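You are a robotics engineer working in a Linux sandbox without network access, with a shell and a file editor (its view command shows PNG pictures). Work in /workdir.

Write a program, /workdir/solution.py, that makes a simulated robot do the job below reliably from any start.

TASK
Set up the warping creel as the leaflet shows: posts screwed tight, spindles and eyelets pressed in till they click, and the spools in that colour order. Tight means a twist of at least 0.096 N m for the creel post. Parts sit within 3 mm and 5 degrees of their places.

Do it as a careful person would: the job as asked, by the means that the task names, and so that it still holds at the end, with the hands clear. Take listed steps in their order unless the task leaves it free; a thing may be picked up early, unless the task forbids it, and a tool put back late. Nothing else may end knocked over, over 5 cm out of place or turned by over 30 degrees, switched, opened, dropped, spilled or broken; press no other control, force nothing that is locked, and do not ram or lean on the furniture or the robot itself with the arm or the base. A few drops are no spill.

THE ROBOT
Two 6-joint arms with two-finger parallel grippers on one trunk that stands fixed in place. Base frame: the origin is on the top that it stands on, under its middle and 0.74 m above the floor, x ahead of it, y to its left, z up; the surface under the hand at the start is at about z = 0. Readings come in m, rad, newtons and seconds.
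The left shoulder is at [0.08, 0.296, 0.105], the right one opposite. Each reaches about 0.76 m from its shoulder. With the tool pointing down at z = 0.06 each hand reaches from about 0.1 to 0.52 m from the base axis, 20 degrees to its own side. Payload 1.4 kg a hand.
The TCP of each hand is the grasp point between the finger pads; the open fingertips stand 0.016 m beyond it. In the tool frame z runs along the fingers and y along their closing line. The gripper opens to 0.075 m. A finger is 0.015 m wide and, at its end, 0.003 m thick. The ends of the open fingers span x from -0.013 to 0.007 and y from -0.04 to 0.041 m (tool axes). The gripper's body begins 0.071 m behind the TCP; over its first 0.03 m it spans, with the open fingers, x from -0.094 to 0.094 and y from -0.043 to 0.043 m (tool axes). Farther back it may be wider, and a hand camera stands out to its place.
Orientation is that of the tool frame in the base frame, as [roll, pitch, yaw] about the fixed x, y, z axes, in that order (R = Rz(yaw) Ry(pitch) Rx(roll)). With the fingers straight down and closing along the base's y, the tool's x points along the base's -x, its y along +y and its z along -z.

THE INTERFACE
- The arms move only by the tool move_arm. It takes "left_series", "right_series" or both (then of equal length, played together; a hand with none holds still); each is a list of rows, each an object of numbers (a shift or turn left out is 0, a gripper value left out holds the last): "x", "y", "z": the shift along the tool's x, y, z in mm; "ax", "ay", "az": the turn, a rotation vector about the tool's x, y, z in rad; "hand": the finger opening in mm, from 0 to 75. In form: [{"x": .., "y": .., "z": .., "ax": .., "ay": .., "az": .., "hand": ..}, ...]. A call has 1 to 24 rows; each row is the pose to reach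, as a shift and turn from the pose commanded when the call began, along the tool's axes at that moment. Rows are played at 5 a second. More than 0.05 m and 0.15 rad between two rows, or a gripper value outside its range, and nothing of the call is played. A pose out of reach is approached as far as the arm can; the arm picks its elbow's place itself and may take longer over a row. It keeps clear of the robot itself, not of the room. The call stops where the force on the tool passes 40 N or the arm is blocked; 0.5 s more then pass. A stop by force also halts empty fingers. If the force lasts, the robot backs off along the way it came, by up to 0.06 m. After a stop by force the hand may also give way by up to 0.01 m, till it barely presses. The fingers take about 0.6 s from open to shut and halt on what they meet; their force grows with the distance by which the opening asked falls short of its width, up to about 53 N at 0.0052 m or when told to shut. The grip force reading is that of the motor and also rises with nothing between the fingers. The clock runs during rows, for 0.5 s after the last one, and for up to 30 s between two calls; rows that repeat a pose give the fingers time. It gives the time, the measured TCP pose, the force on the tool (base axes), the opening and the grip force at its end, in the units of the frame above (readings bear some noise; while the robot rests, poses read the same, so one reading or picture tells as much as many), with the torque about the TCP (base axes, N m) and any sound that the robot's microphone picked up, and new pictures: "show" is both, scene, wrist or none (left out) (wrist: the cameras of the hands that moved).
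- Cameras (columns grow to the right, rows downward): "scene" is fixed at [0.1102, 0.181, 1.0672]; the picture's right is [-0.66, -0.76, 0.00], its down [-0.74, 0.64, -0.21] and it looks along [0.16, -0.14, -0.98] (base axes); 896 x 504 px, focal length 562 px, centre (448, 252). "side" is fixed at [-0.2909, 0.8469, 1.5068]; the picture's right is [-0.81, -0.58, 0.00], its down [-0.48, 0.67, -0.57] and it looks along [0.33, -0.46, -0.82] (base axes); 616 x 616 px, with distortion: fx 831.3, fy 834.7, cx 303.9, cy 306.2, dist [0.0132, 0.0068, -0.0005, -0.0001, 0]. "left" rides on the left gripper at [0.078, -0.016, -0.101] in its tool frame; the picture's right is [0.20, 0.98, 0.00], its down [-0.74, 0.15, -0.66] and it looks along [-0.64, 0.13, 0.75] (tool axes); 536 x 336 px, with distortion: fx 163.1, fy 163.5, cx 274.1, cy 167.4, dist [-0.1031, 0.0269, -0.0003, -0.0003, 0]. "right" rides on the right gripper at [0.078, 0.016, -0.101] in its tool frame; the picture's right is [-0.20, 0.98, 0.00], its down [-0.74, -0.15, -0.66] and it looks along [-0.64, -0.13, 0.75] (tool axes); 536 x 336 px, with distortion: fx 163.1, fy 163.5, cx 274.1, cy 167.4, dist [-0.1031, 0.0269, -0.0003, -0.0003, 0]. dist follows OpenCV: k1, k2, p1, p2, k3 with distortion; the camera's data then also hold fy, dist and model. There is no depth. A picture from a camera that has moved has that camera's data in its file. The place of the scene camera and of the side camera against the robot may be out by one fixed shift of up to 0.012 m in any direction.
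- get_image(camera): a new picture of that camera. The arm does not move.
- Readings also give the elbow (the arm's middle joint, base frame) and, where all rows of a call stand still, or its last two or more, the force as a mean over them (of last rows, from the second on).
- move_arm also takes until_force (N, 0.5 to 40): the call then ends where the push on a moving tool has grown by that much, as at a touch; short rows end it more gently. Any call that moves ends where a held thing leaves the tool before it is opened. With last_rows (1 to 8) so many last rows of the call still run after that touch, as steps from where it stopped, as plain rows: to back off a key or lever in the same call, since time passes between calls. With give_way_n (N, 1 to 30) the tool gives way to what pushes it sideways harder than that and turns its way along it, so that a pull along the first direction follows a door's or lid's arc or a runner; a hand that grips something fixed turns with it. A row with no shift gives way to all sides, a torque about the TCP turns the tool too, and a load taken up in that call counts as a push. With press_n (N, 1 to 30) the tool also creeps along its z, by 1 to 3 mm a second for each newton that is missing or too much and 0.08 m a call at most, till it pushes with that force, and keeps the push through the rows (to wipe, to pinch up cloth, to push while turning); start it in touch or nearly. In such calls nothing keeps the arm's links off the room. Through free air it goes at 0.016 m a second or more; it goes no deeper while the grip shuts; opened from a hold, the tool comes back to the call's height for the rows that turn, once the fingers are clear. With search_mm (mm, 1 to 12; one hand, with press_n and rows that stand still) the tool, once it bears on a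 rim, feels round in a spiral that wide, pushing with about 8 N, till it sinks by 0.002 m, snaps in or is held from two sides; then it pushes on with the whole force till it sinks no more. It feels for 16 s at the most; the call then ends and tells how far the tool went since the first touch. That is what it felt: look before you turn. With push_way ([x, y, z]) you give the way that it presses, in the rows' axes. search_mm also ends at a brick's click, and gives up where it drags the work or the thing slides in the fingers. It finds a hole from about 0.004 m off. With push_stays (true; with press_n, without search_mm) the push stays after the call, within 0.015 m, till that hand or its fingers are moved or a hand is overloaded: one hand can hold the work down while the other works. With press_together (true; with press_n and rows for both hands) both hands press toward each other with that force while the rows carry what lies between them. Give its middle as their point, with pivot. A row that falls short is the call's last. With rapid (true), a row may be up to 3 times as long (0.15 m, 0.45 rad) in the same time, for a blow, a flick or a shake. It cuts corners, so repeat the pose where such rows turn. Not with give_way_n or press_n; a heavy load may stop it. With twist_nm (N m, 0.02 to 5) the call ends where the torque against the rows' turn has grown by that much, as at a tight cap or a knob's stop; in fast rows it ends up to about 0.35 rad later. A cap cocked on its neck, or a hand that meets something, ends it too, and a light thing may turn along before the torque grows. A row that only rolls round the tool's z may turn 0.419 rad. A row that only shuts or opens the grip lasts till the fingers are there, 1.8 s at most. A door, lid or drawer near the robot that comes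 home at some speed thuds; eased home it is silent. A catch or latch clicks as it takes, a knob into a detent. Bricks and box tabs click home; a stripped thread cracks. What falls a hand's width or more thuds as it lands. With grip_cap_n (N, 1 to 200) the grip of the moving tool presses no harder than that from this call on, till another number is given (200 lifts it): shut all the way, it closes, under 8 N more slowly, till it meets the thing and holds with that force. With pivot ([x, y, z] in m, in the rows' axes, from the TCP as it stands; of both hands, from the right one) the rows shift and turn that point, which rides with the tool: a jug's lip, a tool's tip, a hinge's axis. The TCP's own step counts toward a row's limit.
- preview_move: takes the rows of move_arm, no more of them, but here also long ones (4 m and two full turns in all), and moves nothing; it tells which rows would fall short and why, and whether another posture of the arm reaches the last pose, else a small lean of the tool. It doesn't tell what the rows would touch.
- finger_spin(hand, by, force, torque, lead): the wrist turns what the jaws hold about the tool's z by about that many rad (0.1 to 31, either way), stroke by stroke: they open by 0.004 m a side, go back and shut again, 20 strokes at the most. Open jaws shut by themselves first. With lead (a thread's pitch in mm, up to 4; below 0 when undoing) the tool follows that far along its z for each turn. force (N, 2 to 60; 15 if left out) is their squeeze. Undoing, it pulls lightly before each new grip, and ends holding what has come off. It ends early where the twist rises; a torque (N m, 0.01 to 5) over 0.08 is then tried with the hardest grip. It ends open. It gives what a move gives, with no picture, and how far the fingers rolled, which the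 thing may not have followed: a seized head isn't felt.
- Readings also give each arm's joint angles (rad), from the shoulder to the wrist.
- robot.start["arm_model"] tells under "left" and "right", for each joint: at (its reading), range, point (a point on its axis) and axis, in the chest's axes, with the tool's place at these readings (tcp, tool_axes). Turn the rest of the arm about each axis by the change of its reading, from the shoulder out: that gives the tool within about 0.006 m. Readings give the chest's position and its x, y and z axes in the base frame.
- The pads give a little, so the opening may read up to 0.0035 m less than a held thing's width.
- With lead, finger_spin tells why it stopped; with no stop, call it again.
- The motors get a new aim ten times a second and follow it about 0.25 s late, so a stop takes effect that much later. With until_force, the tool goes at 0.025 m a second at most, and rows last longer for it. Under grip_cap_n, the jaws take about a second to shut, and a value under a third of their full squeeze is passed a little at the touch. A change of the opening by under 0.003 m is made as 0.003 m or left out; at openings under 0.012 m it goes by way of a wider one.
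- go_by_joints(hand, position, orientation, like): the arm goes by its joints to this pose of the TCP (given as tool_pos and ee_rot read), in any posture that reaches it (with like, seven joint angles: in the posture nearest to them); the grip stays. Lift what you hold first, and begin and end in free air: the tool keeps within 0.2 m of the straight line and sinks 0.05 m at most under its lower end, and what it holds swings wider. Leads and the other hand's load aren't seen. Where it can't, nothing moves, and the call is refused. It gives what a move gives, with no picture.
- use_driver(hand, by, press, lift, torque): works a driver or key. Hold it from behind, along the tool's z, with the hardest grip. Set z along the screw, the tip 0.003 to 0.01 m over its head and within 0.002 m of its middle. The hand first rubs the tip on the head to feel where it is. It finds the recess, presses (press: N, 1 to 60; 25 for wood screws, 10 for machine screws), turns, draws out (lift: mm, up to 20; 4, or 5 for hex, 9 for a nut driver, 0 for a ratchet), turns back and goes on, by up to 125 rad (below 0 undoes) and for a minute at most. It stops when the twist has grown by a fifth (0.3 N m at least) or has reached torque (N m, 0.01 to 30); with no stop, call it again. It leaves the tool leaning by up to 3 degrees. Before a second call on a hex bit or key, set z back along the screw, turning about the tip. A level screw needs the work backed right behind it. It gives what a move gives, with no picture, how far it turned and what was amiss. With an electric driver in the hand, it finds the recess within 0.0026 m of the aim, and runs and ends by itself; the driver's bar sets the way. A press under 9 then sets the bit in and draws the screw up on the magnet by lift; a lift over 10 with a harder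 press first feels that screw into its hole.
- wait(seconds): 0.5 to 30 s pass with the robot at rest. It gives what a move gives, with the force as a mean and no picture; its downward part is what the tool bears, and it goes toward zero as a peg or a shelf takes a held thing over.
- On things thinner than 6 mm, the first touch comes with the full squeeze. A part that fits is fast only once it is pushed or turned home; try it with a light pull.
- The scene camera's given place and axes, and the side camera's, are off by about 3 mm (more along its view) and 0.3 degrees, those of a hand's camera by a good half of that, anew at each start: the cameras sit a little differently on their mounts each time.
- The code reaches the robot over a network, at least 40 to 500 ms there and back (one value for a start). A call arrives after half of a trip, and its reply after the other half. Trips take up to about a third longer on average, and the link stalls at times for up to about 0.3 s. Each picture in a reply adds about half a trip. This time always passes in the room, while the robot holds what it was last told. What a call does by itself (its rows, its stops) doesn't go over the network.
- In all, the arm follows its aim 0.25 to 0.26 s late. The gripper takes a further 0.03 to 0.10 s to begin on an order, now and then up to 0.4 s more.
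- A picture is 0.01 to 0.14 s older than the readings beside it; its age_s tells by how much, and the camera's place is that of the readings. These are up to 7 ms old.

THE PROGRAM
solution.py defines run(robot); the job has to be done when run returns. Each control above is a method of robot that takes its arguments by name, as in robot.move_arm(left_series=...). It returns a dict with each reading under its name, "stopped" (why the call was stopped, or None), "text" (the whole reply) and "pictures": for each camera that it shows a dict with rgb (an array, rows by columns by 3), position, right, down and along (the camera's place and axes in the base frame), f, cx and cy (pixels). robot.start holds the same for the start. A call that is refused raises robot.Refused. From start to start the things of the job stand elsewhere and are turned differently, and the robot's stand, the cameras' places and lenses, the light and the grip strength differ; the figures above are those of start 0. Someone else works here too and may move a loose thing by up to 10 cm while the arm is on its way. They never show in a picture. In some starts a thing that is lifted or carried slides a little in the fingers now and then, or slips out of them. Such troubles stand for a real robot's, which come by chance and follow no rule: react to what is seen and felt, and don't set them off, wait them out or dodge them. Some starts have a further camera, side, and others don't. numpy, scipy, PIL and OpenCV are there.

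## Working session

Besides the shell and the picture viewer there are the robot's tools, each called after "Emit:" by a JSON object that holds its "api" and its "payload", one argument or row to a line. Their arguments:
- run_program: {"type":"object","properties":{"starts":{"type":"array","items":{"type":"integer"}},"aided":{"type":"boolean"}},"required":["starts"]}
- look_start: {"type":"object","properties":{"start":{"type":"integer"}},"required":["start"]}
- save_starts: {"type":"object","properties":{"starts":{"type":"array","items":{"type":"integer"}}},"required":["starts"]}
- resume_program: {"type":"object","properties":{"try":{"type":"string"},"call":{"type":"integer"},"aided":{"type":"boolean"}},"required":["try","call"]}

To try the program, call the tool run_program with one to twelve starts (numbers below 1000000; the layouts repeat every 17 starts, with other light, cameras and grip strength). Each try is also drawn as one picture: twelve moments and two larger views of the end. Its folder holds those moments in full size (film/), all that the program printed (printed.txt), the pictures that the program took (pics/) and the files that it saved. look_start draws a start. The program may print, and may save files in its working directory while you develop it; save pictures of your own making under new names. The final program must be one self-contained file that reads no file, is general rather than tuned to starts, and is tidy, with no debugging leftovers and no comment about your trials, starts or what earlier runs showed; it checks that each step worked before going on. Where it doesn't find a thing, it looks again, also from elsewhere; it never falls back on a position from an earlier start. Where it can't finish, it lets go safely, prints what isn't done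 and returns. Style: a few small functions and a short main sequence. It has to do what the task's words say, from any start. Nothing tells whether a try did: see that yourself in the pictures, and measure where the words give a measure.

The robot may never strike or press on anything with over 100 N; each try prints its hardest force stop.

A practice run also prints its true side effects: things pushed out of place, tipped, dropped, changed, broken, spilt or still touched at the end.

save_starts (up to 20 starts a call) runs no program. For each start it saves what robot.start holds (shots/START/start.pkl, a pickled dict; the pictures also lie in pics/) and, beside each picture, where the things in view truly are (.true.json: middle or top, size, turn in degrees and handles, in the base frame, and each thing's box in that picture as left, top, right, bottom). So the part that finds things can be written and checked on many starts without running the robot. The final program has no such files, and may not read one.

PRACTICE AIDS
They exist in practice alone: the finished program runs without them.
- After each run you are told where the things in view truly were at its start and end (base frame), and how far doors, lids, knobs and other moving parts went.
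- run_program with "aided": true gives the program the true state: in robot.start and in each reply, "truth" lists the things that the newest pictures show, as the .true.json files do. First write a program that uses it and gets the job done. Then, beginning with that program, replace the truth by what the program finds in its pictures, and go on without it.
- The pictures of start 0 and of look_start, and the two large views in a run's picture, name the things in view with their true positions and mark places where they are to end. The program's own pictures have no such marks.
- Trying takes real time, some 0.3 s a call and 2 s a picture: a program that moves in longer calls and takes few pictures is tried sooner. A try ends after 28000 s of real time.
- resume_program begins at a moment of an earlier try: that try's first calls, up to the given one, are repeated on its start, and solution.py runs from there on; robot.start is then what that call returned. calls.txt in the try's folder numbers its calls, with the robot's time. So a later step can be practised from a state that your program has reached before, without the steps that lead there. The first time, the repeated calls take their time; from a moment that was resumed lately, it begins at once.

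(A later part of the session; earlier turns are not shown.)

```bash
cd /workdir && cat src/c_track.py
```

```text
from b_shape import *

# ---------------------------------------------------------------- the model of the work place


def spread(*values):
    """Standard deviations of a pose: three in mm, three in degrees."""
    return np.array(values) * np.repeat([MM, DEG], 3)


class Node:
    """A pose, given against a parent, whose uncertainty the world keeps."""

    def __init__(self, world, local, sigma, parent=None, kind=None):
        self.world, self.local, self.parent, self.kind = world, local, parent, kind
        self.shape = SHAPES.get(kind)
        self.slots = world.enrol(self, sigma)

    @property
    def pose(self):
        return self.local if self.parent is None else self.parent.pose @ self.local

    def shift(self, step):
        self.local = self.local @ pose(step[:3], step[3:])

    def sensitivity(self):
        """Twist of the node, in its own axes, for each of its unknowns."""
        return np.eye(6)

    def lineage(self):
        return [self] + (self.parent.lineage() if self.parent else [])

    def place(self, where, sigma, parent=None, axes=None):
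        """Start anew at this pose in the world, now riding on parent; sigma holds about the frame axes."""
        self.parent, self.local = parent, where if parent is None else inv(parent.pose) @ where
        self.world.forget(self, 0, np.zeros(6))
        m = np.eye(4) if axes is None else inv(where) @ axes
        turn = m[:3, :3]
        root = np.block([[turn, np.cross(m[:3, 3], turn.T).T], [np.zeros((3, 3)), turn]]) * sigma
        self.world.cov[np.ix_(self.slots, self.slots)] = root @ root.T


class World:
    """All nodes, with one covariance of their errors: a Kalman filter that is fed with edges from pictures."""

    def __init__(self):
        self.nodes, self.cov = [], np.zeros((0, 0))

    @property
    def things(self):
        return [node for node in self.nodes if node.shape]

    @property
    def seen(self):
        return [thing for thing in self.things if thing.shape.seen]

    def enrol(self, node, sigma):
        start, n = len(self.cov), len(sigma)
        self.nodes.append(node)
        self.cov = np.pad(self.cov, (0, n))
        self.cov[start:, start:] = np.diag(np.square(sigma))
        return np.arange(start, start + n)

    def forget(self, node, keep, sigma):
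        """Scale what is known of a node's error by keep and add fresh doubt."""
        self.cov[node.slots] *= keep
        self.cov[:, node.slots] *= keep
        self.cov[node.slots, node.slots] += np.square(sigma)

    def jacobian(self, node, points, directions):
        """How far points fixed to a node move along the directions, for each unknown."""
        rows = np.zeros((len(points), len(self.cov)))
        for link in node.lineage():
            m = link.pose
            moment = np.cross(points - m[:3, 3], directions)
            rows[:, link.slots] = np.hstack([directions @ m[:3, :3], moment @ m[:3, :3]]) @ link.sensitivity()
        return rows

    def shift(self, step):
        for node in self.nodes:
            node.shift(step[node.slots])

    def cast(self, eye, rays, skin=0.0):
        """Distance and colour of the first thing that each ray meets."""
        with np.errstate(divide='ignore'):
            depth = np.where(rays[:, 2] < 0, -(eye[2] + skin) / rays[:, 2], np.inf)
        colour = np.where(depth < 0.9, COLOUR['table'], COLOUR['unknown'])
        for thing in self.seen:
            m = thing.pose
            entry = thing.shape.entry((eye - m[:3, 3]) @ m[:3, :3], rays @ m[:3, :3], skin)
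            colour, depth = np.where(entry < depth, thing.shape.colour, colour), np.minimum(entry, depth)
        return depth, colour

    def state(self):
        return self.cov.copy(), [(node, dict(vars(node))) for node in self.nodes]

    def restore(self, state):
        self.cov = state[0].copy()
        for node, values in state[1]:
            vars(node).update(values)

    def descend(self, view, things, moved, widths):
        """From a first step on, move all nodes till the edges of the things lie on those in the view."""
        after = self.cov
        self.shift(moved)
        for width in widths:
            edges = Edges(self, view.follow(), things).search(int(2.5 * width + 1))
            for _ in range(4):
                points = edges.points()
                miss, trust = edges.match(edges.offsets(points), width)
                rows, weight = edges.jacobian(points), trust * edges.share / max(0.6 * width, 0.5) ** 2
                information = rows.T @ (rows * weight[:, None])
                after = np.linalg.solve(np.eye(len(moved)) + self.cov @ information, self.cov)
                step = after @ (rows.T @ (weight * miss) + information @ moved) - moved
                self.shift(step)
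                view.follow()
                moved = moved + step
        self.cov = (after + after.T) / 2
        return Edges(self, view, things).tally()

    def first_steps(self, view, things):
        """A few steps, drawn from the present doubt, that bring most edges near those in the view."""
        edges, (values, vectors) = Edges(self, view, things), np.linalg.eigh(self.cov)
        draws = np.random.default_rng(0).normal(size=(2500, len(values))) @ (1.4 * vectors * np.sqrt(np.maximum(values, 0))).T
        offsets = draws @ edges.jacobian(edges.points()).T
        doubt = np.sqrt(np.square(offsets).mean()) if offsets.size else 0
        if doubt < 2.5:
            return []
        edges.search(int(min(3 * doubt, 45)), 8)
        merit = np.array([edges.match(row, 0.3 * doubt)[1] @ edges.share for row in offsets])
        steps = []
        for _ in range(4):
            steps.append(draws[merit.argmax()])
            merit[np.square(offsets - offsets[merit.argmax()]).mean(1) < (0.4 * doubt) ** 2] = 0
        return steps

    def fit(self, view, things):
        """Bring the model into line with a view, if it can be; gives for each thing its outline expected and shown."""
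        before, steps, tries = self.state(), self.first_steps(view, things), []
        for step in [np.zeros(len(self.cov))] + steps:
            tries.append((self.descend(view, things, step, (6, 3, 1.5, 0.7) if steps else (3, 1.5, 0.7)), self.state()))
            self.restore(before)
        tally, after = max(tries, key=lambda one: one[0].sum(0) @ [-0.2, 1])
        view.fitted = tally.sum(0) @ [-0.3, 1] > 3
        self.restore(after if view.fitted else before)
        view.follow()
        return dict(zip(things, tally))


class View:
    """One picture, taken by the camera at a node."""

    def __init__(self, picture, camera, mask=None):
        self.rgb, self.camera = picture['rgb'], camera
        self.log = np.log(self.rgb.astype(np.float32) + 12)
        self.focal = np.array([picture['f'], picture.get('fy', picture['f'])])
        self.centre = np.array([picture['cx'], picture['cy']]) - 0.5
        self.dist = np.array(picture.get('dist', np.zeros(5)), float)
        self.mask = np.zeros(self.rgb.shape[:2], np.uint8) if mask is None else mask
        self.pose = camera.pose

    def follow(self):
        self.pose = self.camera.pose
        return self

    def hide(self, balls):
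        """Mask what these balls cover."""
        size = balls[:, 3] / norm(balls[:, :3] - self.pose[:3, 3], axis=1) * self.focal[0] * 1.05 + 2.5
        for pixel, radius in zip(self.project(balls[:, :3]), size):
            if np.abs(pixel).max() < 2000:
                cv2.circle(self.mask, tuple(np.rint(pixel).astype(int)), int(radius + 0.5), 1, -1)

    def project(self, points):
        local = (points - self.pose[:3, 3]) @ self.pose[:3, :3]
        depth = np.maximum(local[..., 2], 0.25 * norm(local, axis=-1) + 1e-9)
        x, y = local[..., 0] / depth, local[..., 1] / depth
        k1, k2, p1, p2, k3 = self.dist
        r = x * x + y * y
        gain = 1 + r * (k1 + r * (k2 + r * k3))
        pixels = np.stack([x * gain + 2 * p1 * x * y + p2 * (r + 2 * x * x),
                           y * gain + p1 * (r + 2 * y * y) + 2 * p2 * x * y], -1) * self.focal + self.centre
        return np.where((local[..., 2] < depth)[..., None], -1e4, pixels)

    def rays(self, pixels):
        flat = ((pixels - self.centre) / self.focal).reshape(-1, 2)
        if flat.size:
            flat = cv2.undistortPointsIter(flat[:, None], np.eye(3), self.dist, None, None, (cv2.TERM_CRITERIA_COUNT, 25, 0))[:, 0]
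        return unit(np.c_[flat, np.ones(len(flat))]) @ self.pose[:3, :3].T

    def sample(self, image, pixels, mode=cv2.INTER_LINEAR):
        out = np.zeros(pixels.shape[:-1] + image.shape[2:], image.dtype)
        if out.size:
            maps = pixels.astype(np.float32).reshape(len(pixels), -1, 2)
            out.flat = cv2.remap(image, maps[..., 0], maps[..., 1], mode, borderMode=cv2.BORDER_REPLICATE)
        return out

    def shows(self, pixels, border=3):
        size = np.array(self.rgb.shape[1::-1])
        inside = ((pixels >= border) & (pixels < size - border)).all(-1)
        column, row = np.moveaxis(np.clip(np.rint(pixels), 0, size - 1).astype(int), -1, 0)
        return inside & (self.mask[row, column] == 0)


def chroma(log):
    """The part of a log colour that shade doesn't change."""
    return log - log.mean(-1, keepdims=True)


TINTS = chroma(np.log(np.array(list(PALETTE.values())) + 12.0))


class Edges:
    """The edge points of some things that a view should show, and the edges that it does show near them."""

    def __init__(self, world, view, things):
        self.world, self.view, self.things = world, view, things
        eye, rows, owner = view.pose[:3, 3], [], []
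        for i, thing in enumerate(things):
            m = thing.pose
            local = thing.shape.edges_from(apply(inv(m), eye))
            rows.append(np.c_[local[:, :3], apply(m, local[:, :3]), local[:, 3:6] @ m[:3, :3].T, local[:, 12]])
            owner += [i] * len(local)
        rows, owner = np.vstack(rows), np.array(owner, int)
        pixels = view.project(rows[:, 3:6])
        along = view.project(rows[:, 3:6] + MM * rows[:, 6:9]) - pixels
        keep = view.shows(pixels) & (norm(along, axis=1) > 0.08) & (norm(along, axis=1) < 9)
        sight = rows[keep, 3:6] - eye
        keep[keep] = world.cast(eye, unit(sight), 0.4 * MM)[0] > norm(sight, axis=1) - 0.2 * MM
        self.local, self.owner, self.pixels = rows[keep, :3], owner[keep], pixels[keep]
        self.normal = unit(along[keep]) @ [[0, 1], [-1, 0]]
        self.mark = rows[keep, 9].astype(int)
        self.outward = np.sign(((view.project(rows[keep, 3:6] + MM * np.cross(rows[keep, 6:9], Z)) - self.pixels)
                                * self.normal).sum(1))
        spacing = np.array([thing.shape.spacing for thing in things])[self.owner]
        self.length = norm(along[keep], axis=1) * spacing / MM
        self.share = np.clip(self.length / 6, 0.15, 1)

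    def points(self):
        out = np.zeros_like(self.local)
        for i, thing in enumerate(self.things):
            out[self.owner == i] = apply(thing.pose, self.local[self.owner == i])
        return out

    def offsets(self, points):
        """How far across its edge each point now lies from where the search began, in pixels."""
        return ((self.view.project(points) - self.pixels) * self.normal).sum(1)

    def jacobian(self, points):
        slope = np.stack([self.offsets(points + 1e-5 * axis) for axis in (X, Y, Z)], 1)
        slope = (slope - self.offsets(points)[:, None]) / 1e-5
        rows = -self.world.jacobian(self.view.camera, points, slope)
        for i, thing in enumerate(self.things):
            mine = self.owner == i
            rows[mine] += self.world.jacobian(thing, points[mine], slope[mine])
        return rows

    def search(self, reach, count=5):
        """Keep the best few edges within reach of each point, rated by strength and by the colours on their sides."""
        view, steps = self.view, np.arange(-reach - 2.5, reach + 2.6, 0.5)
        line = self.pixels[:, None] + steps[:, None] * self.normal[:, None]
        along = (self.normal @ [[0, 1], [-1, 0]])[:, None]
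        profile = sum(view.sample(view.log, line + k * along) for k in (-0.8, 0, 0.8)) / 3
        value = np.exp(profile)
        strength = norm((value[:, 6:-4] - value[:, 4:-6]), axis=2)
        change = (profile[:, 8:-2] + profile[:, 10:] - profile[:, 2:-8] - profile[:, :-10]) / 2
        contrast = norm(profile[:, 7:-3] - profile[:, 3:-7], axis=2)
        rating = contrast ** 2 / (contrast ** 2 + 0.13 ** 2) * self.colour_match(change) * view.shows(line[:, 5:-5], 1)
        before, peak, after = strength[:, :-2], strength[:, 1:-1], strength[:, 2:]
        rating = np.where((peak > before) & (peak >= after), rating[:, 1:-1], 0)
        place = steps[6:-6] + 0.25 * (after - before) / np.maximum(2 * peak - before - after, 1e-6)
        best = np.argsort(-rating, 1)[:, :count]
        self.found, self.rating = np.take_along_axis(place, best, 1), np.take_along_axis(rating, best, 1)
        return self

    def colour_match(self, change):
        eye = self.view.pose[:3, 3]
        sides = [self.world.cast(eye, self.view.rays(self.pixels + k * self.normal))[1] for k in (-1.2, 1.2)]
        for side, sign in zip(sides, (-1, 1)):
            inner = (self.mark >= 0) & (self.outward == -sign)
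            side[inner] = self.mark[inner]
        wanted = TINTS[sides[1]] - TINTS[sides[0]]
        miss = norm(chroma(change) - wanted[:, None], axis=2) / (0.13 + 0.45 * norm(wanted, axis=1))[:, None]
        match = np.exp(-0.5 * miss ** 2)
        match[(sides[0] == COLOUR['unknown']) | (sides[1] == COLOUR['unknown'])] = 0.6
        hole = self.mark == COLOUR['hole']
        match[hole] = np.clip(change[hole].mean(2) * self.outward[hole, None] / 0.3, 0, 1)
        self.share = self.share * np.where((sides[0] == sides[1]) & ~hole, 0.5, 1)
        return match

    def match(self, offsets, width):
        """For each point the miss to its likeliest edge, and how far that edge is to be trusted."""
        miss = self.found - offsets[:, None]
        trust = self.rating / (1 + (miss / np.reshape(width, (-1, 1))) ** 2) ** 2
        best = trust.argmax(1)[:, None]
        return np.take_along_axis(miss, best, 1)[:, 0], np.take_along_axis(trust, best, 1)[:, 0]

    def tally(self):
        """For each thing the length of outline that the view should show, and how much of it it does show."""
        trust = self.search(3).match(np.zeros(len(self.pixels)), 1.0)[1]
        return np.stack([np.bincount(self.owner, self.share * part, len(self.things)) for part in (1, trust)], 1)
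```

```bash
cd /workdir && cat src/c2_find.py src/d_arm.py
```

```text
from c_track import *

# ---------------------------------------------------------------- finding things in pictures

COLOURS = ('blue', 'white', 'red', 'yellow')
UPRIGHT, LYING, UPSIDE_DOWN = (0, 0), (90 * DEG, 7 * DEG), (180 * DEG, 0)
# The tilts (with their spread) at which a kind of thing may be met.
STANCES = {'leaflet': [(30 * DEG, 0.3 * DEG)], 'post': [UPRIGHT, UPRIGHT, LYING], 'spindle': [LYING, LYING, LYING, UPRIGHT],
           'eyelet': [LYING, LYING, LYING, UPRIGHT, UPSIDE_DOWN], **dict.fromkeys(COLOURS, [UPRIGHT, UPRIGHT, LYING])}
FIELD = np.array([[-0.05, -0.65], [0.68, 1.0]])
RIVALS = TINTS[[COLOUR[name] for name in ('table', 'cherry', 'birch', 'china', 'blue', 'red', 'yellow')]]


def in_field(points):
    return ((points[..., :2] > FIELD[0]) & (points[..., :2] < FIELD[1])).all(-1)


class Ground:
    """The height of the table and of the flat things on it."""

    def __init__(self, world):
        self.heights = np.zeros(np.ceil((FIELD[1] - FIELD[0]) / MM).astype(int)[::-1], np.float32)
        tops = [apply(thing.pose, [(lo[0], lo[1], hi[2]), (hi[0], lo[1], hi[2]), hi, (lo[0], hi[1], hi[2])])
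                for thing in world.seen if thing.pose[2, 2] > 0.99 and thing.pose[2, 3] < 0.05 for lo, hi in thing.shape.boxes]
        for top in sorted(tops, key=lambda top: top[0, 2]):
            cv2.fillConvexPoly(self.heights, np.rint((top[:, :2] - FIELD[0]) / MM).astype(np.int32), float(top[:, 2].mean()))

    def at(self, points):
        cell = np.clip((points[..., :2] - FIELD[0]) / MM, 0, np.array(self.heights.shape[::-1]) - 1).astype(int)
        return self.heights[cell[..., 1], cell[..., 0]]

    def rest(self, shape, places):
        """Poses of a shape let down at places (x, y, yaw, tilt); an upright peg is taken to stand in a hole."""
        m = pose(places[:, :3] * [1, 1, 0], Z * places[:, 2:3]) @ pose((0, 0, 0), Y * places[:, 3:4])
        if shape.rods:
            z, radius = np.array([(z, r) for z0, z1, r, _ in shape.rods for z in np.linspace(z0, z1, 5)]).T
            axis = apply(m, z[:, None] * Z)
            m[:, 2, 3] = (self.at(axis) + radius * np.abs(np.sin(places[:, 3:4])) - axis[..., 2]).max(1)
        m[:, 2, 3] = np.where(np.cos(places[:, 3]) > 0.8, self.at(places), m[:, 2, 3])
        return m


class Clues:
    """The edges of a view that the known things don't account for, next to pixels of a shape's colour."""

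    def __init__(self, world, view, shape):
        self.view, self.shape, size = view, shape, view.mask.shape[::-1]
        grid = np.stack(np.meshgrid(*(np.arange(1.5, n, 4) for n in size)), -1)
        rays = view.rays(grid)
        depth = np.minimum(world.cast(view.pose[:3, 3], rays)[0], 9)
        self.depth, within = (cv2.resize(a.reshape(grid.shape[:2]).astype(np.float32), size, interpolation=cv2.INTER_NEAREST)
                              for a in (depth, in_field(view.pose[:3, 3] + rays * depth[:, None])))
        tint = chroma(cv2.GaussianBlur(view.log, (0, 0), 0.8))
        green = (tint[..., 1] > np.maximum(tint[..., 0], tint[..., 2]) + 0.03) & (within > 0) & (view.mask == 0)
        green = cv2.erode(green.astype(np.uint8), np.ones((9, 9)))
        self.table = np.zeros_like(view.mask)
        if green.any():
            tint -= np.median(tint[green > 0], 0) - TINTS[COLOUR['table']]
            cv2.fillConvexPoly(self.table, cv2.convexHull(cv2.findNonZero(green)), 1)
        self.table = cv2.dilate(self.table, np.ones((25, 25))) * within
        own, nearest = np.square(tint - TINTS[shape.colour]).sum(2), np.min([np.square(tint - rival).sum(2) for rival in RIVALS], 0)
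        self.likeness = np.exp(-0.5 * own / (0.13 + 0.3 * norm(TINTS[shape.colour])) ** 2 - 0.5 * np.maximum(own - nearest, 0) / 0.2 ** 2)
        dx, dy = (cv2.Scharr(view.log, -1, *order) / 32 for order in ((1, 0), (0, 1)))
        field = np.stack([(dx * dx - dy * dy).sum(2), 2 * (dx * dy).sum(2)], -1) / ((dx * dx + dy * dy).sum(2) + 0.07 ** 2)[..., None]
        self.known = view.mask.copy()
        if world.seen:
            edges = Edges(world, view, world.seen)
            for pixel, normal, length in zip(edges.pixels, edges.normal, edges.length):
                ends = np.rint(pixel + np.outer([-0.6, 0.6], normal[::-1] * [1, -1]) * length).astype(int)
                cv2.line(self.known, tuple(ends[0]), tuple(ends[1]), 1, 2)
        field *= (cv2.dilate(self.likeness, np.ones((5, 5))) * (self.known == 0))[..., None]
        self.fields = {blur: np.clip(cv2.GaussianBlur(field, (0, 0), blur) * (0.75 + 0.6 * blur), -1, 1) for blur in (0.7, 1.5, 3)}

    def support(self, poses, blur):
        """For each pose the length of outline that the view should show, and how much of it it does show."""
        view, rows = self.view, self.shape.sketch
        eye = np.einsum('nji,nj->ni', poses[:, :3, :3], view.pose[:3, 3] - poses[:, :3, 3])
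        if self.shape.rods:
            poses, eye = poses @ about_z(np.arctan2(eye[:, 1], eye[:, 0])), np.c_[norm(eye[:, :2], axis=1), 0 * eye[:, 0], eye[:, 2]]
        sight = eye[:, None] - rows[:, :3]
        distance = norm(sight, axis=2)
        facing = np.maximum((sight * rows[:, 6:9]).sum(2), (sight * rows[:, 9:12]).sum(2)) > 0.12 * distance
        pixels = view.project(apply(poses, rows[:, :3]))
        along = view.project(apply(poses, rows[:, :3] + rows[:, 3:6])) - pixels
        length = norm(along, axis=2) + 1e-6
        c, s = np.moveaxis(along, -1, 0) / length
        shown = facing & view.shows(pixels) & (view.sample(self.depth, pixels, cv2.INTER_NEAREST) > distance - 0.02)
        weight = shown * np.minimum(length, 6) / 6
        field = view.sample(self.fields[blur], pixels)
        response = field[..., 0] * (s * s - c * c) - field[..., 1] * 2 * c * s
        return np.stack([weight.sum(1), (weight * response).sum(1)])

    def guesses(self, ground, stances, rng, n=4000):
        """Places (x, y, yaw, tilt, its spread) at which a piece of the shape's outline would lie on an edge of the view."""
        view, field = self.view, self.fields[1.5]
        odds = (np.square(field).sum(2) * self.table).ravel().astype(float) + 1e-12
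        row, column = np.unravel_index(rng.choice(len(odds), n, p=odds / odds.sum()), self.table.shape)
        pixels, angle = np.c_[column, row].astype(float), np.arctan2(*field[row, column].T[::-1]) / 2 + np.pi / 2
        rays, beside = (r / np.maximum(-r[:, 2:], 0.05) for r in (view.rays(pixels), view.rays(pixels + heading(angle)[:, :2])))
        tilt, sway = np.array(stances)[rng.integers(len(stances), size=n)].T
        tilt = tilt + sway * rng.normal(size=n)
        piece = self.shape.sketch[rng.integers(len(self.shape.sketch), size=n)]
        tangent = np.einsum('nij,nj->ni', pose((0, 0, 0), Y * tilt[:, None])[:, :3, :3], piece[:, 3:6])
        yaw = np.arctan2(*(beside - rays).T[1::-1]) - np.arctan2(*tangent.T[1::-1]) + np.pi * rng.integers(2, size=n)
        places = np.c_[view.pose[:2, 3] + rays[:, :2] * view.pose[2, 3], yaw, tilt, sway]
        for _ in range(2):
            points = apply(ground.rest(self.shape, places), piece[:, None, :3])[:, 0]
            places[:, :2] += view.pose[:2, 3] + rays[:, :2] * (view.pose[2, 3] - points[:, 2:]) - points[:, :2]
        return places


def search(world, views, kind, keep=48):
    """Likely poses of a kind of thing that isn't yet known, the best first, with the outline expected and shown."""
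    shape, ground, rng = SHAPES[kind], Ground(world), np.random.default_rng(len(world.cov))
    clues, (lo, hi) = [Clues(world, view, shape) for view in views], shape.bounds()
    ends, size = np.array([lo, hi]) * (Z if shape.rods else 1), norm(hi - lo)

    def support(places, blur, among=clues):
        poses = ground.rest(shape, places)
        return sum(clue.support(poses, blur) for clue in among)

    def merit(places, *arguments):
        return np.where(in_field(places), [-0.2, 1] @ support(places, *arguments), -np.inf)

    def best(places, merits, n):
        """The best places, no two of them alike."""
        marks, chosen = apply(ground.rest(shape, places), ends), []
        for i in np.argsort(-merits)[:12 * n]:
            if len(chosen) < n and (norm(marks[chosen] - marks[i], axis=2).max(1) > 0.008 + 0.08 * size).all():
                chosen.append(i)
        return places[chosen]

    def improve(places, blur, step, n=8):
        tries = np.repeat(places[:, None], n, 1)
        slide = heading(tries[..., 2] + np.pi / 2 * rng.integers(2, size=tries.shape[:2]))[..., :2]
        moves = rng.normal(size=tries.shape) * step * np.where(np.arange(n) < 2, 0, 1)[:, None]
        tries[:, 1, :2] += slide[:, 1] * rng.normal(size=(len(places), 1)) * 0.15 * size
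        tries[..., :3] += moves[..., :3] * [1, 1, 1.5 / size]
        tries[..., 3] += moves[..., 3] * 200 * tries[..., 4]
        return tries[np.arange(len(places)), merit(tries.reshape(-1, 5), blur).reshape(-1, n).argmax(1)]

    seeds = [(clue, clue.guesses(ground, STANCES.get(kind, [UPRIGHT]), rng)) for clue in clues]
    places = np.vstack([best(places, merit(places, 1.5, [clue]), keep) for clue, places in seeds])
    for blur, step, share in ((3, 5, 2), (3, 3.5, 1), (1.5, 2.5, 1), (1.5, 1.5, 0.5), (0.7, 1, 0.5), (0.7, 0.5, 0.3)):
        places = best(places, merit(places, blur), int(share * keep))
        for _ in range(3):
            places = improve(places, blur, step * MM)
    places = best(places, merit(places, 0.7), keep)
    return ground.rest(shape, places), support(places, 0.7).T
from c2_find import *

# ---------------------------------------------------------------- the arms

MASSES = ((1, (0, 0, 0.13), 1.2), (2, (0.12, 0, 0.055), 1.0), (3, (0.06, 0, 0.05), 0.47), (4, (0, 0, 0), 0.4),
          (5, (0.06, 0, -0.013), 0.5))
FRICTION = np.array([0.22, 0.47, 0.6, 0.45, 0.4, 0.38]) * DEG
STIFFNESS = np.array([80, 80, 80, 10, 10, 10])
# An arm's unknowns: shift and turn of its foot, and for each joint its offset, its give for a N m and its play.
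ARM_MEAN = np.r_[spread(12, 0, -3, 0, 0, 0), np.array([0, 0, 0, 2.5, 0, 0, 0, .05, .06, .9, 1.2, 1, .2, .05, 0, 0, 0, 0]) * DEG]
ARM_DOUBT = np.r_[spread(14, 8, 5, .5, .5, .5), np.array([.8, .8, .8, 2.5, 1.6, 1.6, 0, .05, .06, .4, .6, .6, .1, .05, .05, .1, .1, .1]) * DEG]
HAND_DOUBT = spread(0.6, 0.6, 0.6, 0.17, 0.17, 0.17)


def joint_moments(frames, point, force):
    """Moment about each joint of a force at a point."""
    return np.stack([(np.cross(point - m[..., :3, 3], force) * (m[..., :3, :3] @ axis)).sum(-1)
                     for m, axis in zip(frames, AXES)], -1)


def weight_moments(frames):
    return sum(joint_moments(frames, frames[i][..., :3, :3] @ centre + frames[i][..., :3, 3], -9.81 * mass * Z)
               * (np.arange(6) <= i) for i, centre, mass in MASSES)


def picture_pose(picture):
    return frame(picture['position'], picture['right'], picture['along'])


class Arm(Node):
    """An arm: where its tool truly is for a posture as read, and the moves that take it to a posture."""

    def __init__(self, world, robot, side):
        super().__init__(world, np.eye(4), ARM_DOUBT)
        self.robot, self.side, self.error, self.held = robot, side, ARM_MEAN.copy(), None
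        self.hand = Node(world, np.eye(4), HAND_DOUBT, self)
        self.aim = self.reading(robot.start)
        self.q, self.slack, self.way = inverse(self.aim, side), np.zeros(6), np.zeros(6)
        self.camera = Node(world, inv(self.aim) @ picture_pose(robot.start['pictures'][side]),
                           spread(1.5, 1.5, 1.5, 0.2, 0.2, 0.2), self.hand)
        self.read(robot.start)

    def reading(self, reply):
        return pose(reply[self.side + '_tool_pos'], Rotation.from_euler('xyz', reply[self.side + '_ee_rot']).as_rotvec())

    def read(self, reply):
        q = inverse(self.reading(reply), self.side)
        keep = np.exp(-norm(q - self.q) / 0.6)
        self.world.forget(self.hand, keep, HAND_DOUBT * np.sqrt(1 - keep ** 2))
        self.hand.local = pose(*np.split(keep * twist(self.hand.local), 2))
        self.slack = np.clip(self.slack + (q - self.q) / (0.2 * DEG), -1, 1)
        self.q, self.reply, self.opening = q, reply, reply[self.side + '_opening']
        self.strain = np.nan_to_num(inverse(self.aim, self.side) - q)
        self.force = np.array(reply.get(self.side + '_mean force', reply[self.side + '_wrist_force']))
        self.shift(0)

    def foot(self):
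        return pose(SHOULDER[self.side] + self.error[:3], self.error[3:6]) @ pose(-SHOULDER[self.side])

    def bend(self, q, load=0):
        """How far the joints truly stand from their readings."""
        offset, give, play = self.error[6:].reshape(3, 6)
        return offset + give * (weight_moments(link_frames(q, self.side)) + load) - play * self.slack

    def frames(self, q, load=0):
        """True frames of the links and the tool at postures q."""
        foot = self.foot()
        return [foot @ m for m in link_frames(q + self.bend(q, load), self.side)]

    def tool(self, q):
        return self.frames(q)[-1] @ self.hand.local

    def posture(self, tool):
        """Joint readings that truly put the tool at these poses; NaN where out of reach."""
        real = inverse(inv(self.foot()) @ tool @ inv(self.hand.local), self.side)
        return real - self.bend(np.nan_to_num(real) - self.error[6:12])

    def shift(self, step):
        self.error = self.error + step
        self.links = self.frames(self.q, STIFFNESS * (np.clip(self.strain, -1.5 * FRICTION, 1.5 * FRICTION) - self.strain))
        self.local = self.links[-1]

    def sensitivity(self):
        turn, tcp = self.local[:3, :3], self.local[:3, 3]
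        axes = [*np.eye(3), *(m[:3, :3] @ axis for m, axis in zip(self.links, AXES))]
        points = [SHOULDER[self.side]] * 3 + [m[:3, 3] for m in self.links]
        turns = np.array([np.r_[np.cross(a, tcp - p) @ turn, a @ turn] for a, p in zip(axes, points)]).T
        joints = turns[:, 3:]
        return np.hstack([np.vstack([turn.T, np.zeros((3, 3))]), turns,
                          joints * weight_moments(self.links), -joints * self.slack])

    def balls(self, q, opening=None):
        """Centres (for each posture) and radii of the balls that fill the hand and the links."""
        frames = self.frames(q)
        groups = [(frames[-1], hand_balls(self.side, self.opening if opening is None else opening))]
        groups += [(frames[i], balls) for i, balls in LINK_BALLS.items()]
        return (np.concatenate([apply(m, balls[:, :3]) for m, balls in groups], -2),
                np.concatenate([balls[:, 3] for _, balls in groups]))

    def call(self, aims, opening=None, **options):
        """Play up to 24 aims for the tool, as read; tells whether all were played."""
        steps = [twist(inv(self.aim) @ m) * np.repeat([1000, 1], 3) for m in aims]
        grip = {} if opening is None else {'hand': float(np.clip(opening / MM, 0, 75))}
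        rows = [dict(zip(('x', 'y', 'z', 'ax', 'ay', 'az'), step.tolist()), **grip) for step in steps]
        reply = self.robot.move_arm(**{self.side + '_series': rows}, **options)
        whole = not reply['stopped'] and 'out of reach' not in reply['text']
        self.aim = aims[-1] if whole else self.reading(reply)
        self.read(reply)
        return whole

    def play(self, postures, opening=None, rest=1, **options):
        """Go through postures, aiming beyond each by what friction holds back."""
        aims = []
        for before, q in zip([self.q, *postures], postures):
            self.way = np.clip(self.way + (q - before) / (0.12 * DEG), -1, 1)
            aims.append(forward(np.clip(q + FRICTION * self.way, LOW + 0.003, HIGH - 0.003), self.side))
        aims += aims[-1:] * rest
        return all(self.call(aims[i:i + 24], opening, **options) for i in range(0, len(aims), 24))

    def move(self, tool, step=12 * MM, **options):
        """Take the tool straight to a true pose; tells whether it could."""
        postures = self.line(tool, step)
        return bool((joint_room(postures) > 0).all()) and self.play(postures, **options)

    def grip(self, opening, force=200):
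        return self.call([self.aim] * (6 if opening == 0 else 3), opening, grip_cap_n=force)

    def sweep(self, a, b, step=35 * MM):
        """Postures from a to b, close enough together to be rows."""
        fine = np.linspace(a, b, 41)
        m = forward(fine, self.side)
        turn = Rotation.from_matrix(np.swapaxes(m[:-1, :3, :3], 1, 2) @ m[1:, :3, :3]).magnitude()
        cost = np.r_[0, np.cumsum(np.maximum(norm(np.diff(m[:, :3, 3], axis=0), axis=1) / step, turn / 0.115) + 1e-9)]
        return a + (b - a) * np.interp(np.linspace(0, cost[-1], int(cost[-1]) + 2)[1:], cost, np.linspace(0, 1, 41))[:, None]

    def line(self, tool, step=12 * MM):
        """Postures that take the tool straight to a true pose."""
        here = self.hand.pose
        move = twist(inv(here) @ tool)
        n = int(max(norm(move[:3]) / step, norm(move[3:]) / 0.1)) + 1
        share = np.arange(1, n + 1)[:, None] / n
        return self.posture(here @ pose(share * move[:3], share * move[3:]))
```

```bash
cd /workdir && cat src/e_plan.py src/f_grasp.py src/g_skill.py
```

```text
from d_arm import *

# ---------------------------------------------------------------- keeping clear

DOWN = np.diag([-1.0, 1, -1, 1])
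TRANSIT = 25 * MM
WEIGHTS = np.array([1, 1, 1, 0.5, 0.5, 0.25])


def ball_gap(a, a_radii, b, b_radii):
    square = (a * a).sum(-1)[..., None] + (b * b).sum(-1)[..., None, :] - 2 * a @ np.swapaxes(b, -1, -2)
    return (np.sqrt(np.maximum(square, 0)) - a_radii[:, None] - b_radii).min((-1, -2))


def solid_gap(things, centres, radii, limit=0.06):
    """For each set of balls the least gap to the things and the table, up to a limit."""
    gaps = np.minimum(centres[..., 2] - radii, limit)
    for thing in things:
        local, (lo, hi) = apply(inv(thing.pose), centres), thing.shape.bounds()
        near = np.maximum(lo - local, local - hi).max(-1) - radii < gaps
        gaps[near] = np.minimum(gaps[near], thing.shape.distance(local[near]) - np.broadcast_to(radii, near.shape)[near])
    return gaps.min(-1)


def clearance(arm, q, opening=None, ignore=(), load=None):
    """Least gap of the arm to anything, at postures q; load is a shape and its pose in the hand."""
    frames, world = arm.frames(q), arm.world
    things = [thing for thing in world.things if thing not in ignore and thing is not arm.held]
    hand = hand_balls(arm.side, arm.opening if opening is None else opening)
    hand[2 * len(FINGER):, 3] += 4 * MM
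    if load:
        balls = load[0].balls()
        hand = np.vstack([hand, np.c_[apply(load[1], balls[:, :3]), balls[:, 3]]])
    centres, radii = apply(frames[-1], hand[:, :3]), hand[:, 3]
    links = np.concatenate([apply(frames[i], balls[:, :3]) for i, balls in LINK_BALLS.items()], -2)
    link_radii = np.concatenate([balls[:, 3] for balls in LINK_BALLS.values()])
    outer = (hand[:, 2] > -0.125) & ((np.arange(len(hand)) % 3 == 0) | (radii > 0.015))
    gaps = [solid_gap(things, centres, radii),
            solid_gap([thing for thing in things if thing.kind != 'foot'], links, link_radii + 10 * MM),
            ball_gap(centres[:, outer], radii[outer], links[:, :10], link_radii[:10])]
    for other in world.nodes:
        if isinstance(other, Arm) and other is not arm:
            gaps.append(ball_gap(np.concatenate([centres[:, outer], links], 1), np.r_[radii[outer], link_radii] + 15 * MM,
                                 *(part[::2] for part in other.balls(other.q))))
    return np.min(gaps, 0)


def load_of(arm):
    return arm.held and (arm.held.shape, inv(arm.hand.pose) @ arm.held.pose)


def usable(q):
    """Postures within the joints' ranges and not too near the shoulder's axis or a stretched elbow."""
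    with np.errstate(invalid='ignore'):
        wrist = (LINKS[1, 0] + LINKS[2, 2] * np.sin(q[..., 1]) + norm(LINKS[3]) * np.sin(q[..., 1] + q[..., 2] + 1.3306)
                 + LINKS[4, 0] * np.cos(q[..., 1:4].sum(-1)))
        return (joint_room(q) > 0.03) & (wrist > 0.05) & (q[..., 2] > -1.1)


def detours(arm, start, goal):
    """Postures that a way from start to goal might pass through."""
    rng, tools = np.random.default_rng(0), []
    for m in (arm.tool(start), arm.tool(goal)):
        inward = unit((SHOULDER[arm.side] - m[:3, 3]) * [1, 1, 0])
        tools += [pose(Z * up + back * inward) @ m for up in (0.04, 0.08, 0.14, 0.2) for back in (0, 0.05)]
        tools += [m @ pose(step) for step in (-0.05 * X, 0.09 * X, -0.05 * Z, -0.09 * Z)]
    return np.vstack([np.clip(arm.posture(np.array(tools)), LOW + 0.05, HIGH - 0.05),
                      [q - up * np.array([0, 1, 0.3, 0, 0, 0]) for q in (start, goal, (start + goal) / 2) for up in (0.15, 0.3, 0.5)],
                      start + rng.uniform(-0.2, 1.2, (60, 6)) * (goal - start) + rng.normal([0, -0.3, -0.2, 0, 0, 0], 0.25, (60, 6))])


def route(arm, goal, opening, margin, slope):
    """Corners of a way through free air to a posture, or None; the gap kept grows by slope from both ends."""
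    load, ends = load_of(arm), np.array([arm.q, goal])
    gaps, places = clearance(arm, ends, opening, load=load), forward(ends, arm.side)

    def free(a, b):
        q = np.linspace(a, b, 3 * len(arm.sweep(a, b)) + 4)
        m = forward(q, arm.side)[:, None]
        away = norm((m - places)[..., :3, 3], axis=-1) + 0.03 * norm((m - places)[..., :3, :3], axis=(-1, -2))
        wanted = np.minimum((gaps - 4 * MM + slope * away).min(1), margin)
        return (usable(q) | (away.min(1) < 0.05)).all() and all(
            (clearance(arm, q[k::3], opening, load=load) >= wanted[k::3]).all() for k in (1, 2, 0))

    if free(*ends):
        return [goal]
    vias = detours(arm, *ends)
    vias = vias[usable(vias)]
    points = np.vstack([ends, vias[clearance(arm, vias, opening, load=load) > 0.6 * margin]])
    length = norm((points[:, None] - points) * WEIGHTS, axis=-1) ** 1.3 + 0.1
    checked = np.eye(len(points), dtype=bool)
    for _ in range(150):
        way, before = [1], dijkstra(length, indices=0, return_predecessors=True)[1]
        while way[0] > 0:
            way.insert(0, before[way[0]])
        if way[0] < 0:
            break
        for a, b in zip(way, way[1:]):
            if not (checked[a, b] or free(points[a], points[b])):
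                length[a, b] = length[b, a] = 0
                break
            checked[a, b] = checked[b, a] = True
        else:
            return list(points[way[1:]])
    return None


def travel(arm, goal, opening=None):
    """Go through free air to a posture; tells whether the arm got there."""
    if joint_room(goal) <= 0:
        return False
    for margin, slope, step in ((TRANSIT, 0.2, 35 * MM), (0.5 * TRANSIT, 0.06, 18 * MM)):
        corners = route(arm, goal, max(arm.opening, opening or 0), margin, slope)
        if corners:
            rows = [q for a, b in zip([arm.q] + corners, corners) for q in (*arm.sweep(a, b, step), b)]
            return arm.play(rows, opening, rest=0)
    return False


def effort(arm, q):
    return norm((q - arm.q) * WEIGHTS, axis=-1)


def viewpoints(arm, target, distance, slant, seed=0):
    """Free postures from which the hand's camera looks down at a point, the handiest first."""
    rng, n = np.random.default_rng(seed), 1500
    lean = heading(rng.uniform(0, 2 * np.pi, n)) * (slant * np.sqrt(rng.uniform(0, 1, n)))[:, None]
    eye = pose(target, lean) @ pose((0, 0, 0), Z * rng.uniform(0, 2 * np.pi, (n, 1))) @ pose(Z * distance) @ DOWN
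    q = arm.posture(eye @ pose((0, 0, 0), rng.normal([-0.1, 0, 0], [0.1, 0.15, 0], (n, 3))) @ inv(arm.camera.local))
    q = q[usable(q) & (joint_room(q) > 0.08)][:150]
    q = q[clearance(arm, q, load=load_of(arm)) > TRANSIT] if len(q) else q
    return q[np.argsort(effort(arm, q))]
from e_plan import *

# ---------------------------------------------------------------- choosing a grasp

PAD = -3 * MM
Grip = namedtuple('Grip', 'heights reaches width spare force rise')
# Heights at which to hold a kind of thing, how far beyond the TCP it may lie, its width, the spare opening,
# the squeeze, and how far it has to rise to come clear of its seat.
GRIPS = {'post': Grip((0.12, 0.135, 0.1, 0.08), (0.006, 0.0105), 0.02, 0.022, 35, 0.016),
         'spindle': Grip((0.035, 0.02, 0.05, 0.07), (0.008, 0.0115), 0.012, 0.016, 35, 0.022),
         'eyelet': Grip((0.0065,), (0.007, 0.009, 0.011), 0.019, 0.012, 25, 0.02),
         'rail': Grip((0.011,), (0.008,), 0.03, 0.014, 45, 0.018),
         **dict.fromkeys(('blue', 'white', 'red', 'yellow'), Grip((0.05, 0.06, 0.035), (0.006,), 0.046, 0.014, 25, 0.102))}
Grasp = namedtuple('Grasp', 'merit arm pick put')


def grasp_pose(height, lean, reach):
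    """The tool in the frame of a thing that it holds."""
    return pose(Z * height, Y * lean) @ DOWN @ pose((-PAD, 0, -reach))


def ease(arm, tools, opening, rise, ignore):
    """How well each of these tool poses, and the way straight up from it, suits the arm; -inf where it won't do."""
    merit = np.full(tools.shape[:-2], -np.inf)
    good = (np.abs(tools[..., 2, 1]) < 0.4) & (tools[..., 2, 2] < 0.1)
    good[good] = joint_room(inverse(inv(arm.foot()) @ tools[good], arm.side)) > -0.1
    if not good.any():
        return merit
    q = arm.posture(pose(Z * np.array([0, 3 * MM, rise / 2, rise])[:, None, None]) @ tools[good])
    fine = usable(q).all(0)
    gaps = np.zeros(q.shape[:2])
    for k in range(4):
        if fine.any():
            gaps[k, fine] = clearance(arm, q[k, fine], opening, ignore)
            fine &= gaps[k] > 0.5 * MM
    gap = gaps[1:].min(0)
    value = (np.minimum(gap, 5 * MM) / MM + np.minimum(gap, 15 * MM) / (10 * MM) + 12 * np.minimum(joint_room(q).min(0), 0.12)
             - 3 * np.abs(tools[good][:, 2, 1]) - tools[good][:, 2, 2])
    merit[good] = np.where(fine, value, -np.inf)
    return merit


def best_grasp(arm, thing, goal):
    """The grasp with which this arm best takes a thing to its goal, or None."""
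    grip, turns = GRIPS[thing.kind], about_z(np.arange(0, 360, 10) * DEG)
    choices = [(grasp_pose(height, lean * DEG, reach), 0.3 * i + 150 * reach) for i, height in enumerate(grip.heights)
               for reach in grip.reaches for lean in range(-130, 131, 5)]
    holds, cost = (np.array(column) for column in zip(*choices))
    clear = thing.shape.distance(apply(holds, PALM[:, :3])).min(1) > 0.016
    holds, cost = holds[clear], cost[clear]
    picks = ease(arm, thing.pose @ turns @ holds[:, None], grip.width + grip.spare, min(grip.rise, 0.025), [thing])
    best = None
    for batch in np.array_split(np.argsort(cost - picks.max(1)), len(holds) // 24 + 1):
        batch = batch[np.isfinite(picks[batch].max(1))]
        if len(batch) == 0 or best and best.merit > picks[batch[0]].max() - cost[batch[0]] + 8.5:
            break
        puts = ease(arm, goal @ turns @ holds[batch, None], grip.width + 0.7 * grip.spare, grip.rise, [thing])
        merit = picks[batch].max(1) + puts.max(1) - cost[batch]
        k = merit.argmax()
        if np.isfinite(merit[k]) and (best is None or merit[k] > best.merit):
            best = Grasp(merit[k], arm, turns[picks[batch[k]].argmax()] @ holds[batch[k]], turns[puts[k].argmax()] @ holds[batch[k]])
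    return best


def stand_off(arm, tool, opening, distance=0.035):
    """The pose near this one from which the open hand has the clearest straight way to it."""
    ways = unit(np.array([Z, -tool[:3, 2], Z - tool[:3, 2], tool[:3, 0], tool[:3, 0] + Z, -tool[:3, 0] + Z, -tool[:3, 0]]))
    poses = pose(ways[:, None] * np.linspace(0.25, 1, 4)[:, None] * distance) @ tool
    q = arm.posture(poses)
    gaps = np.where(usable(q), clearance(arm, np.nan_to_num(q).reshape(-1, 6), opening).reshape(-1, 4), -1)
    merit = np.minimum(gaps.min(1), 4 * MM) + 0.1 * np.minimum(gaps[:, -1], 10 * MM) - 0.1 * MM * np.arange(len(ways))
    return poses[merit.argmax(), -1] if merit.max() > -0.5 else tool
from f_grasp import *

# ---------------------------------------------------------------- skills


class Snag(Exception):
    """A step didn't work out."""


def need(condition, complaint):
    if not condition:
        raise Snag(complaint)


def log(*words):
    print(*words, flush=True)


class Seat:
    """The place of a part on another: how high the part is as it enters, and as it rests there before it is made fast."""

    def __init__(self, kind, on, place, entry, rest=0.0):
        self.kind, self.on, self.local, self.entry, self.rest, self.part = kind, on, pose(place), entry, rest, None

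    def at(self, height=0.0, aside=(0, 0)):
        return self.on.pose @ self.local @ pose((*aside, height))


def arms_of(world):
    return [node for node in world.nodes if isinstance(node, Arm)]


def look(arm, widths=(3, 1.5, 0.7)):
    """Take a picture with the hand's camera and bring the model into line with it."""
    world = arm.world
    view = View(arm.robot.get_image(camera=arm.side)['pictures'][arm.side], arm.camera)
    for each in arms_of(world):
        view.hide(np.c_[each.balls(each.q)])
    things = [thing for thing in world.things if thing.shape.colour != COLOUR['unknown']]
    world.cov = world.fit(view, things, widths)
    return view


def take(thing, grasp):
    """Pick a thing up and lift it clear."""
    arm, grip = grasp.arm, GRIPS[thing.kind]
    opening = grip.width + grip.spare
    need(travel(arm, arm.posture(stand_off(arm, thing.pose @ grasp.pick, opening)), opening), 'no way to the ' + thing.kind)
    look(arm)
    need(arm.move(thing.pose @ grasp.pick, 8 * MM), 'stopped short of the ' + thing.kind)
    arm.grip(0, grip.force)
    need(abs(arm.opening - grip.width + 1.3 * MM) < 2.5 * MM, 'the fingers missed the ' + thing.kind)
    hand, held = arm.hand.pose, inv(arm.hand.pose) @ thing.pose
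    thing.place(hand @ pose(-Y * apply(held, Z * grasp.pick[2, 3])[1]) @ held, spread(1, 0.5, 1, 0.7, 2, 0.7), arm.hand, hand)
    arm.held = thing
    need(arm.move(pose(Z * min(grip.rise, 0.025)) @ arm.hand.pose, 5 * MM), 'the %s did not come up' % thing.kind)
    look(arm)


def let_go(arm, parent=None):
    """Open the fingers and draw the hand back."""
    thing, grip = arm.held, GRIPS[arm.held.kind]
    arm.grip(grip.width + 0.7 * grip.spare)
    arm.held = None
    thing.place(thing.pose, spread(1, 1, 1, 1.5, 1.5, 0), parent)
    look(arm)
    arm.move(stand_off(arm, arm.hand.pose, arm.opening))


def insert(grasp, seat):
    """Lower the held part into its seat, trying again a little aside while it lands on the rim."""
    arm, thing = grasp.arm, grasp.arm.held

    def tool(height, aside=(0, 0)):
        return seat.at(height, aside) @ grasp.put @ inv(grasp.pick) @ inv(thing.local)

    def tip():
        return apply(inv(seat.at()) @ thing.pose, -Z * seat.entry * (seat.kind in ('post', 'spindle', 'eyelet'))) * [1, 1, 0] \
            + Z * (inv(seat.at()) @ thing.pose)[2, 3]

    need(travel(arm, arm.posture(tool(seat.entry + 0.012))), 'no way to the seat of the ' + thing.kind)
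    drift = np.zeros(2)
    for attempt in range(14):
        look(arm)
        aside = heading(2.4 * attempt)[:2] * np.clip(0.35 * (attempt - 1), 0, 2.5) * MM
        arm.move(tool(seat.entry + 0.004, aside - drift), 4 * MM)
        look(arm)
        before = tip()
        need(arm.move(tool(seat.entry - 0.0045, aside - drift), 3 * MM), 'stopped at the seat of the ' + thing.kind)
        log('   peck', attempt, aside / MM, 'hover', before / MM, 'then', tip() / MM, arm.force)
        if tip()[2] < seat.entry - 0.0028:
            arm.move(tool(seat.rest - 0.001), 4 * MM)
            log('   down', tip() / MM, arm.force)
            if tip()[2] < seat.rest + 0.003 or seat.kind != "post":
                return
        else:
            drift += 0.5 * (tip()[:2] - aside)
        arm.move(tool(seat.entry + 0.012, aside - drift), 6 * MM)
        arm.world.forget(thing, 1, spread(0.4, 0.4, 0.4, 0.7, 0.7, 0))
    raise Snag('the %s did not go in' % thing.kind)
```

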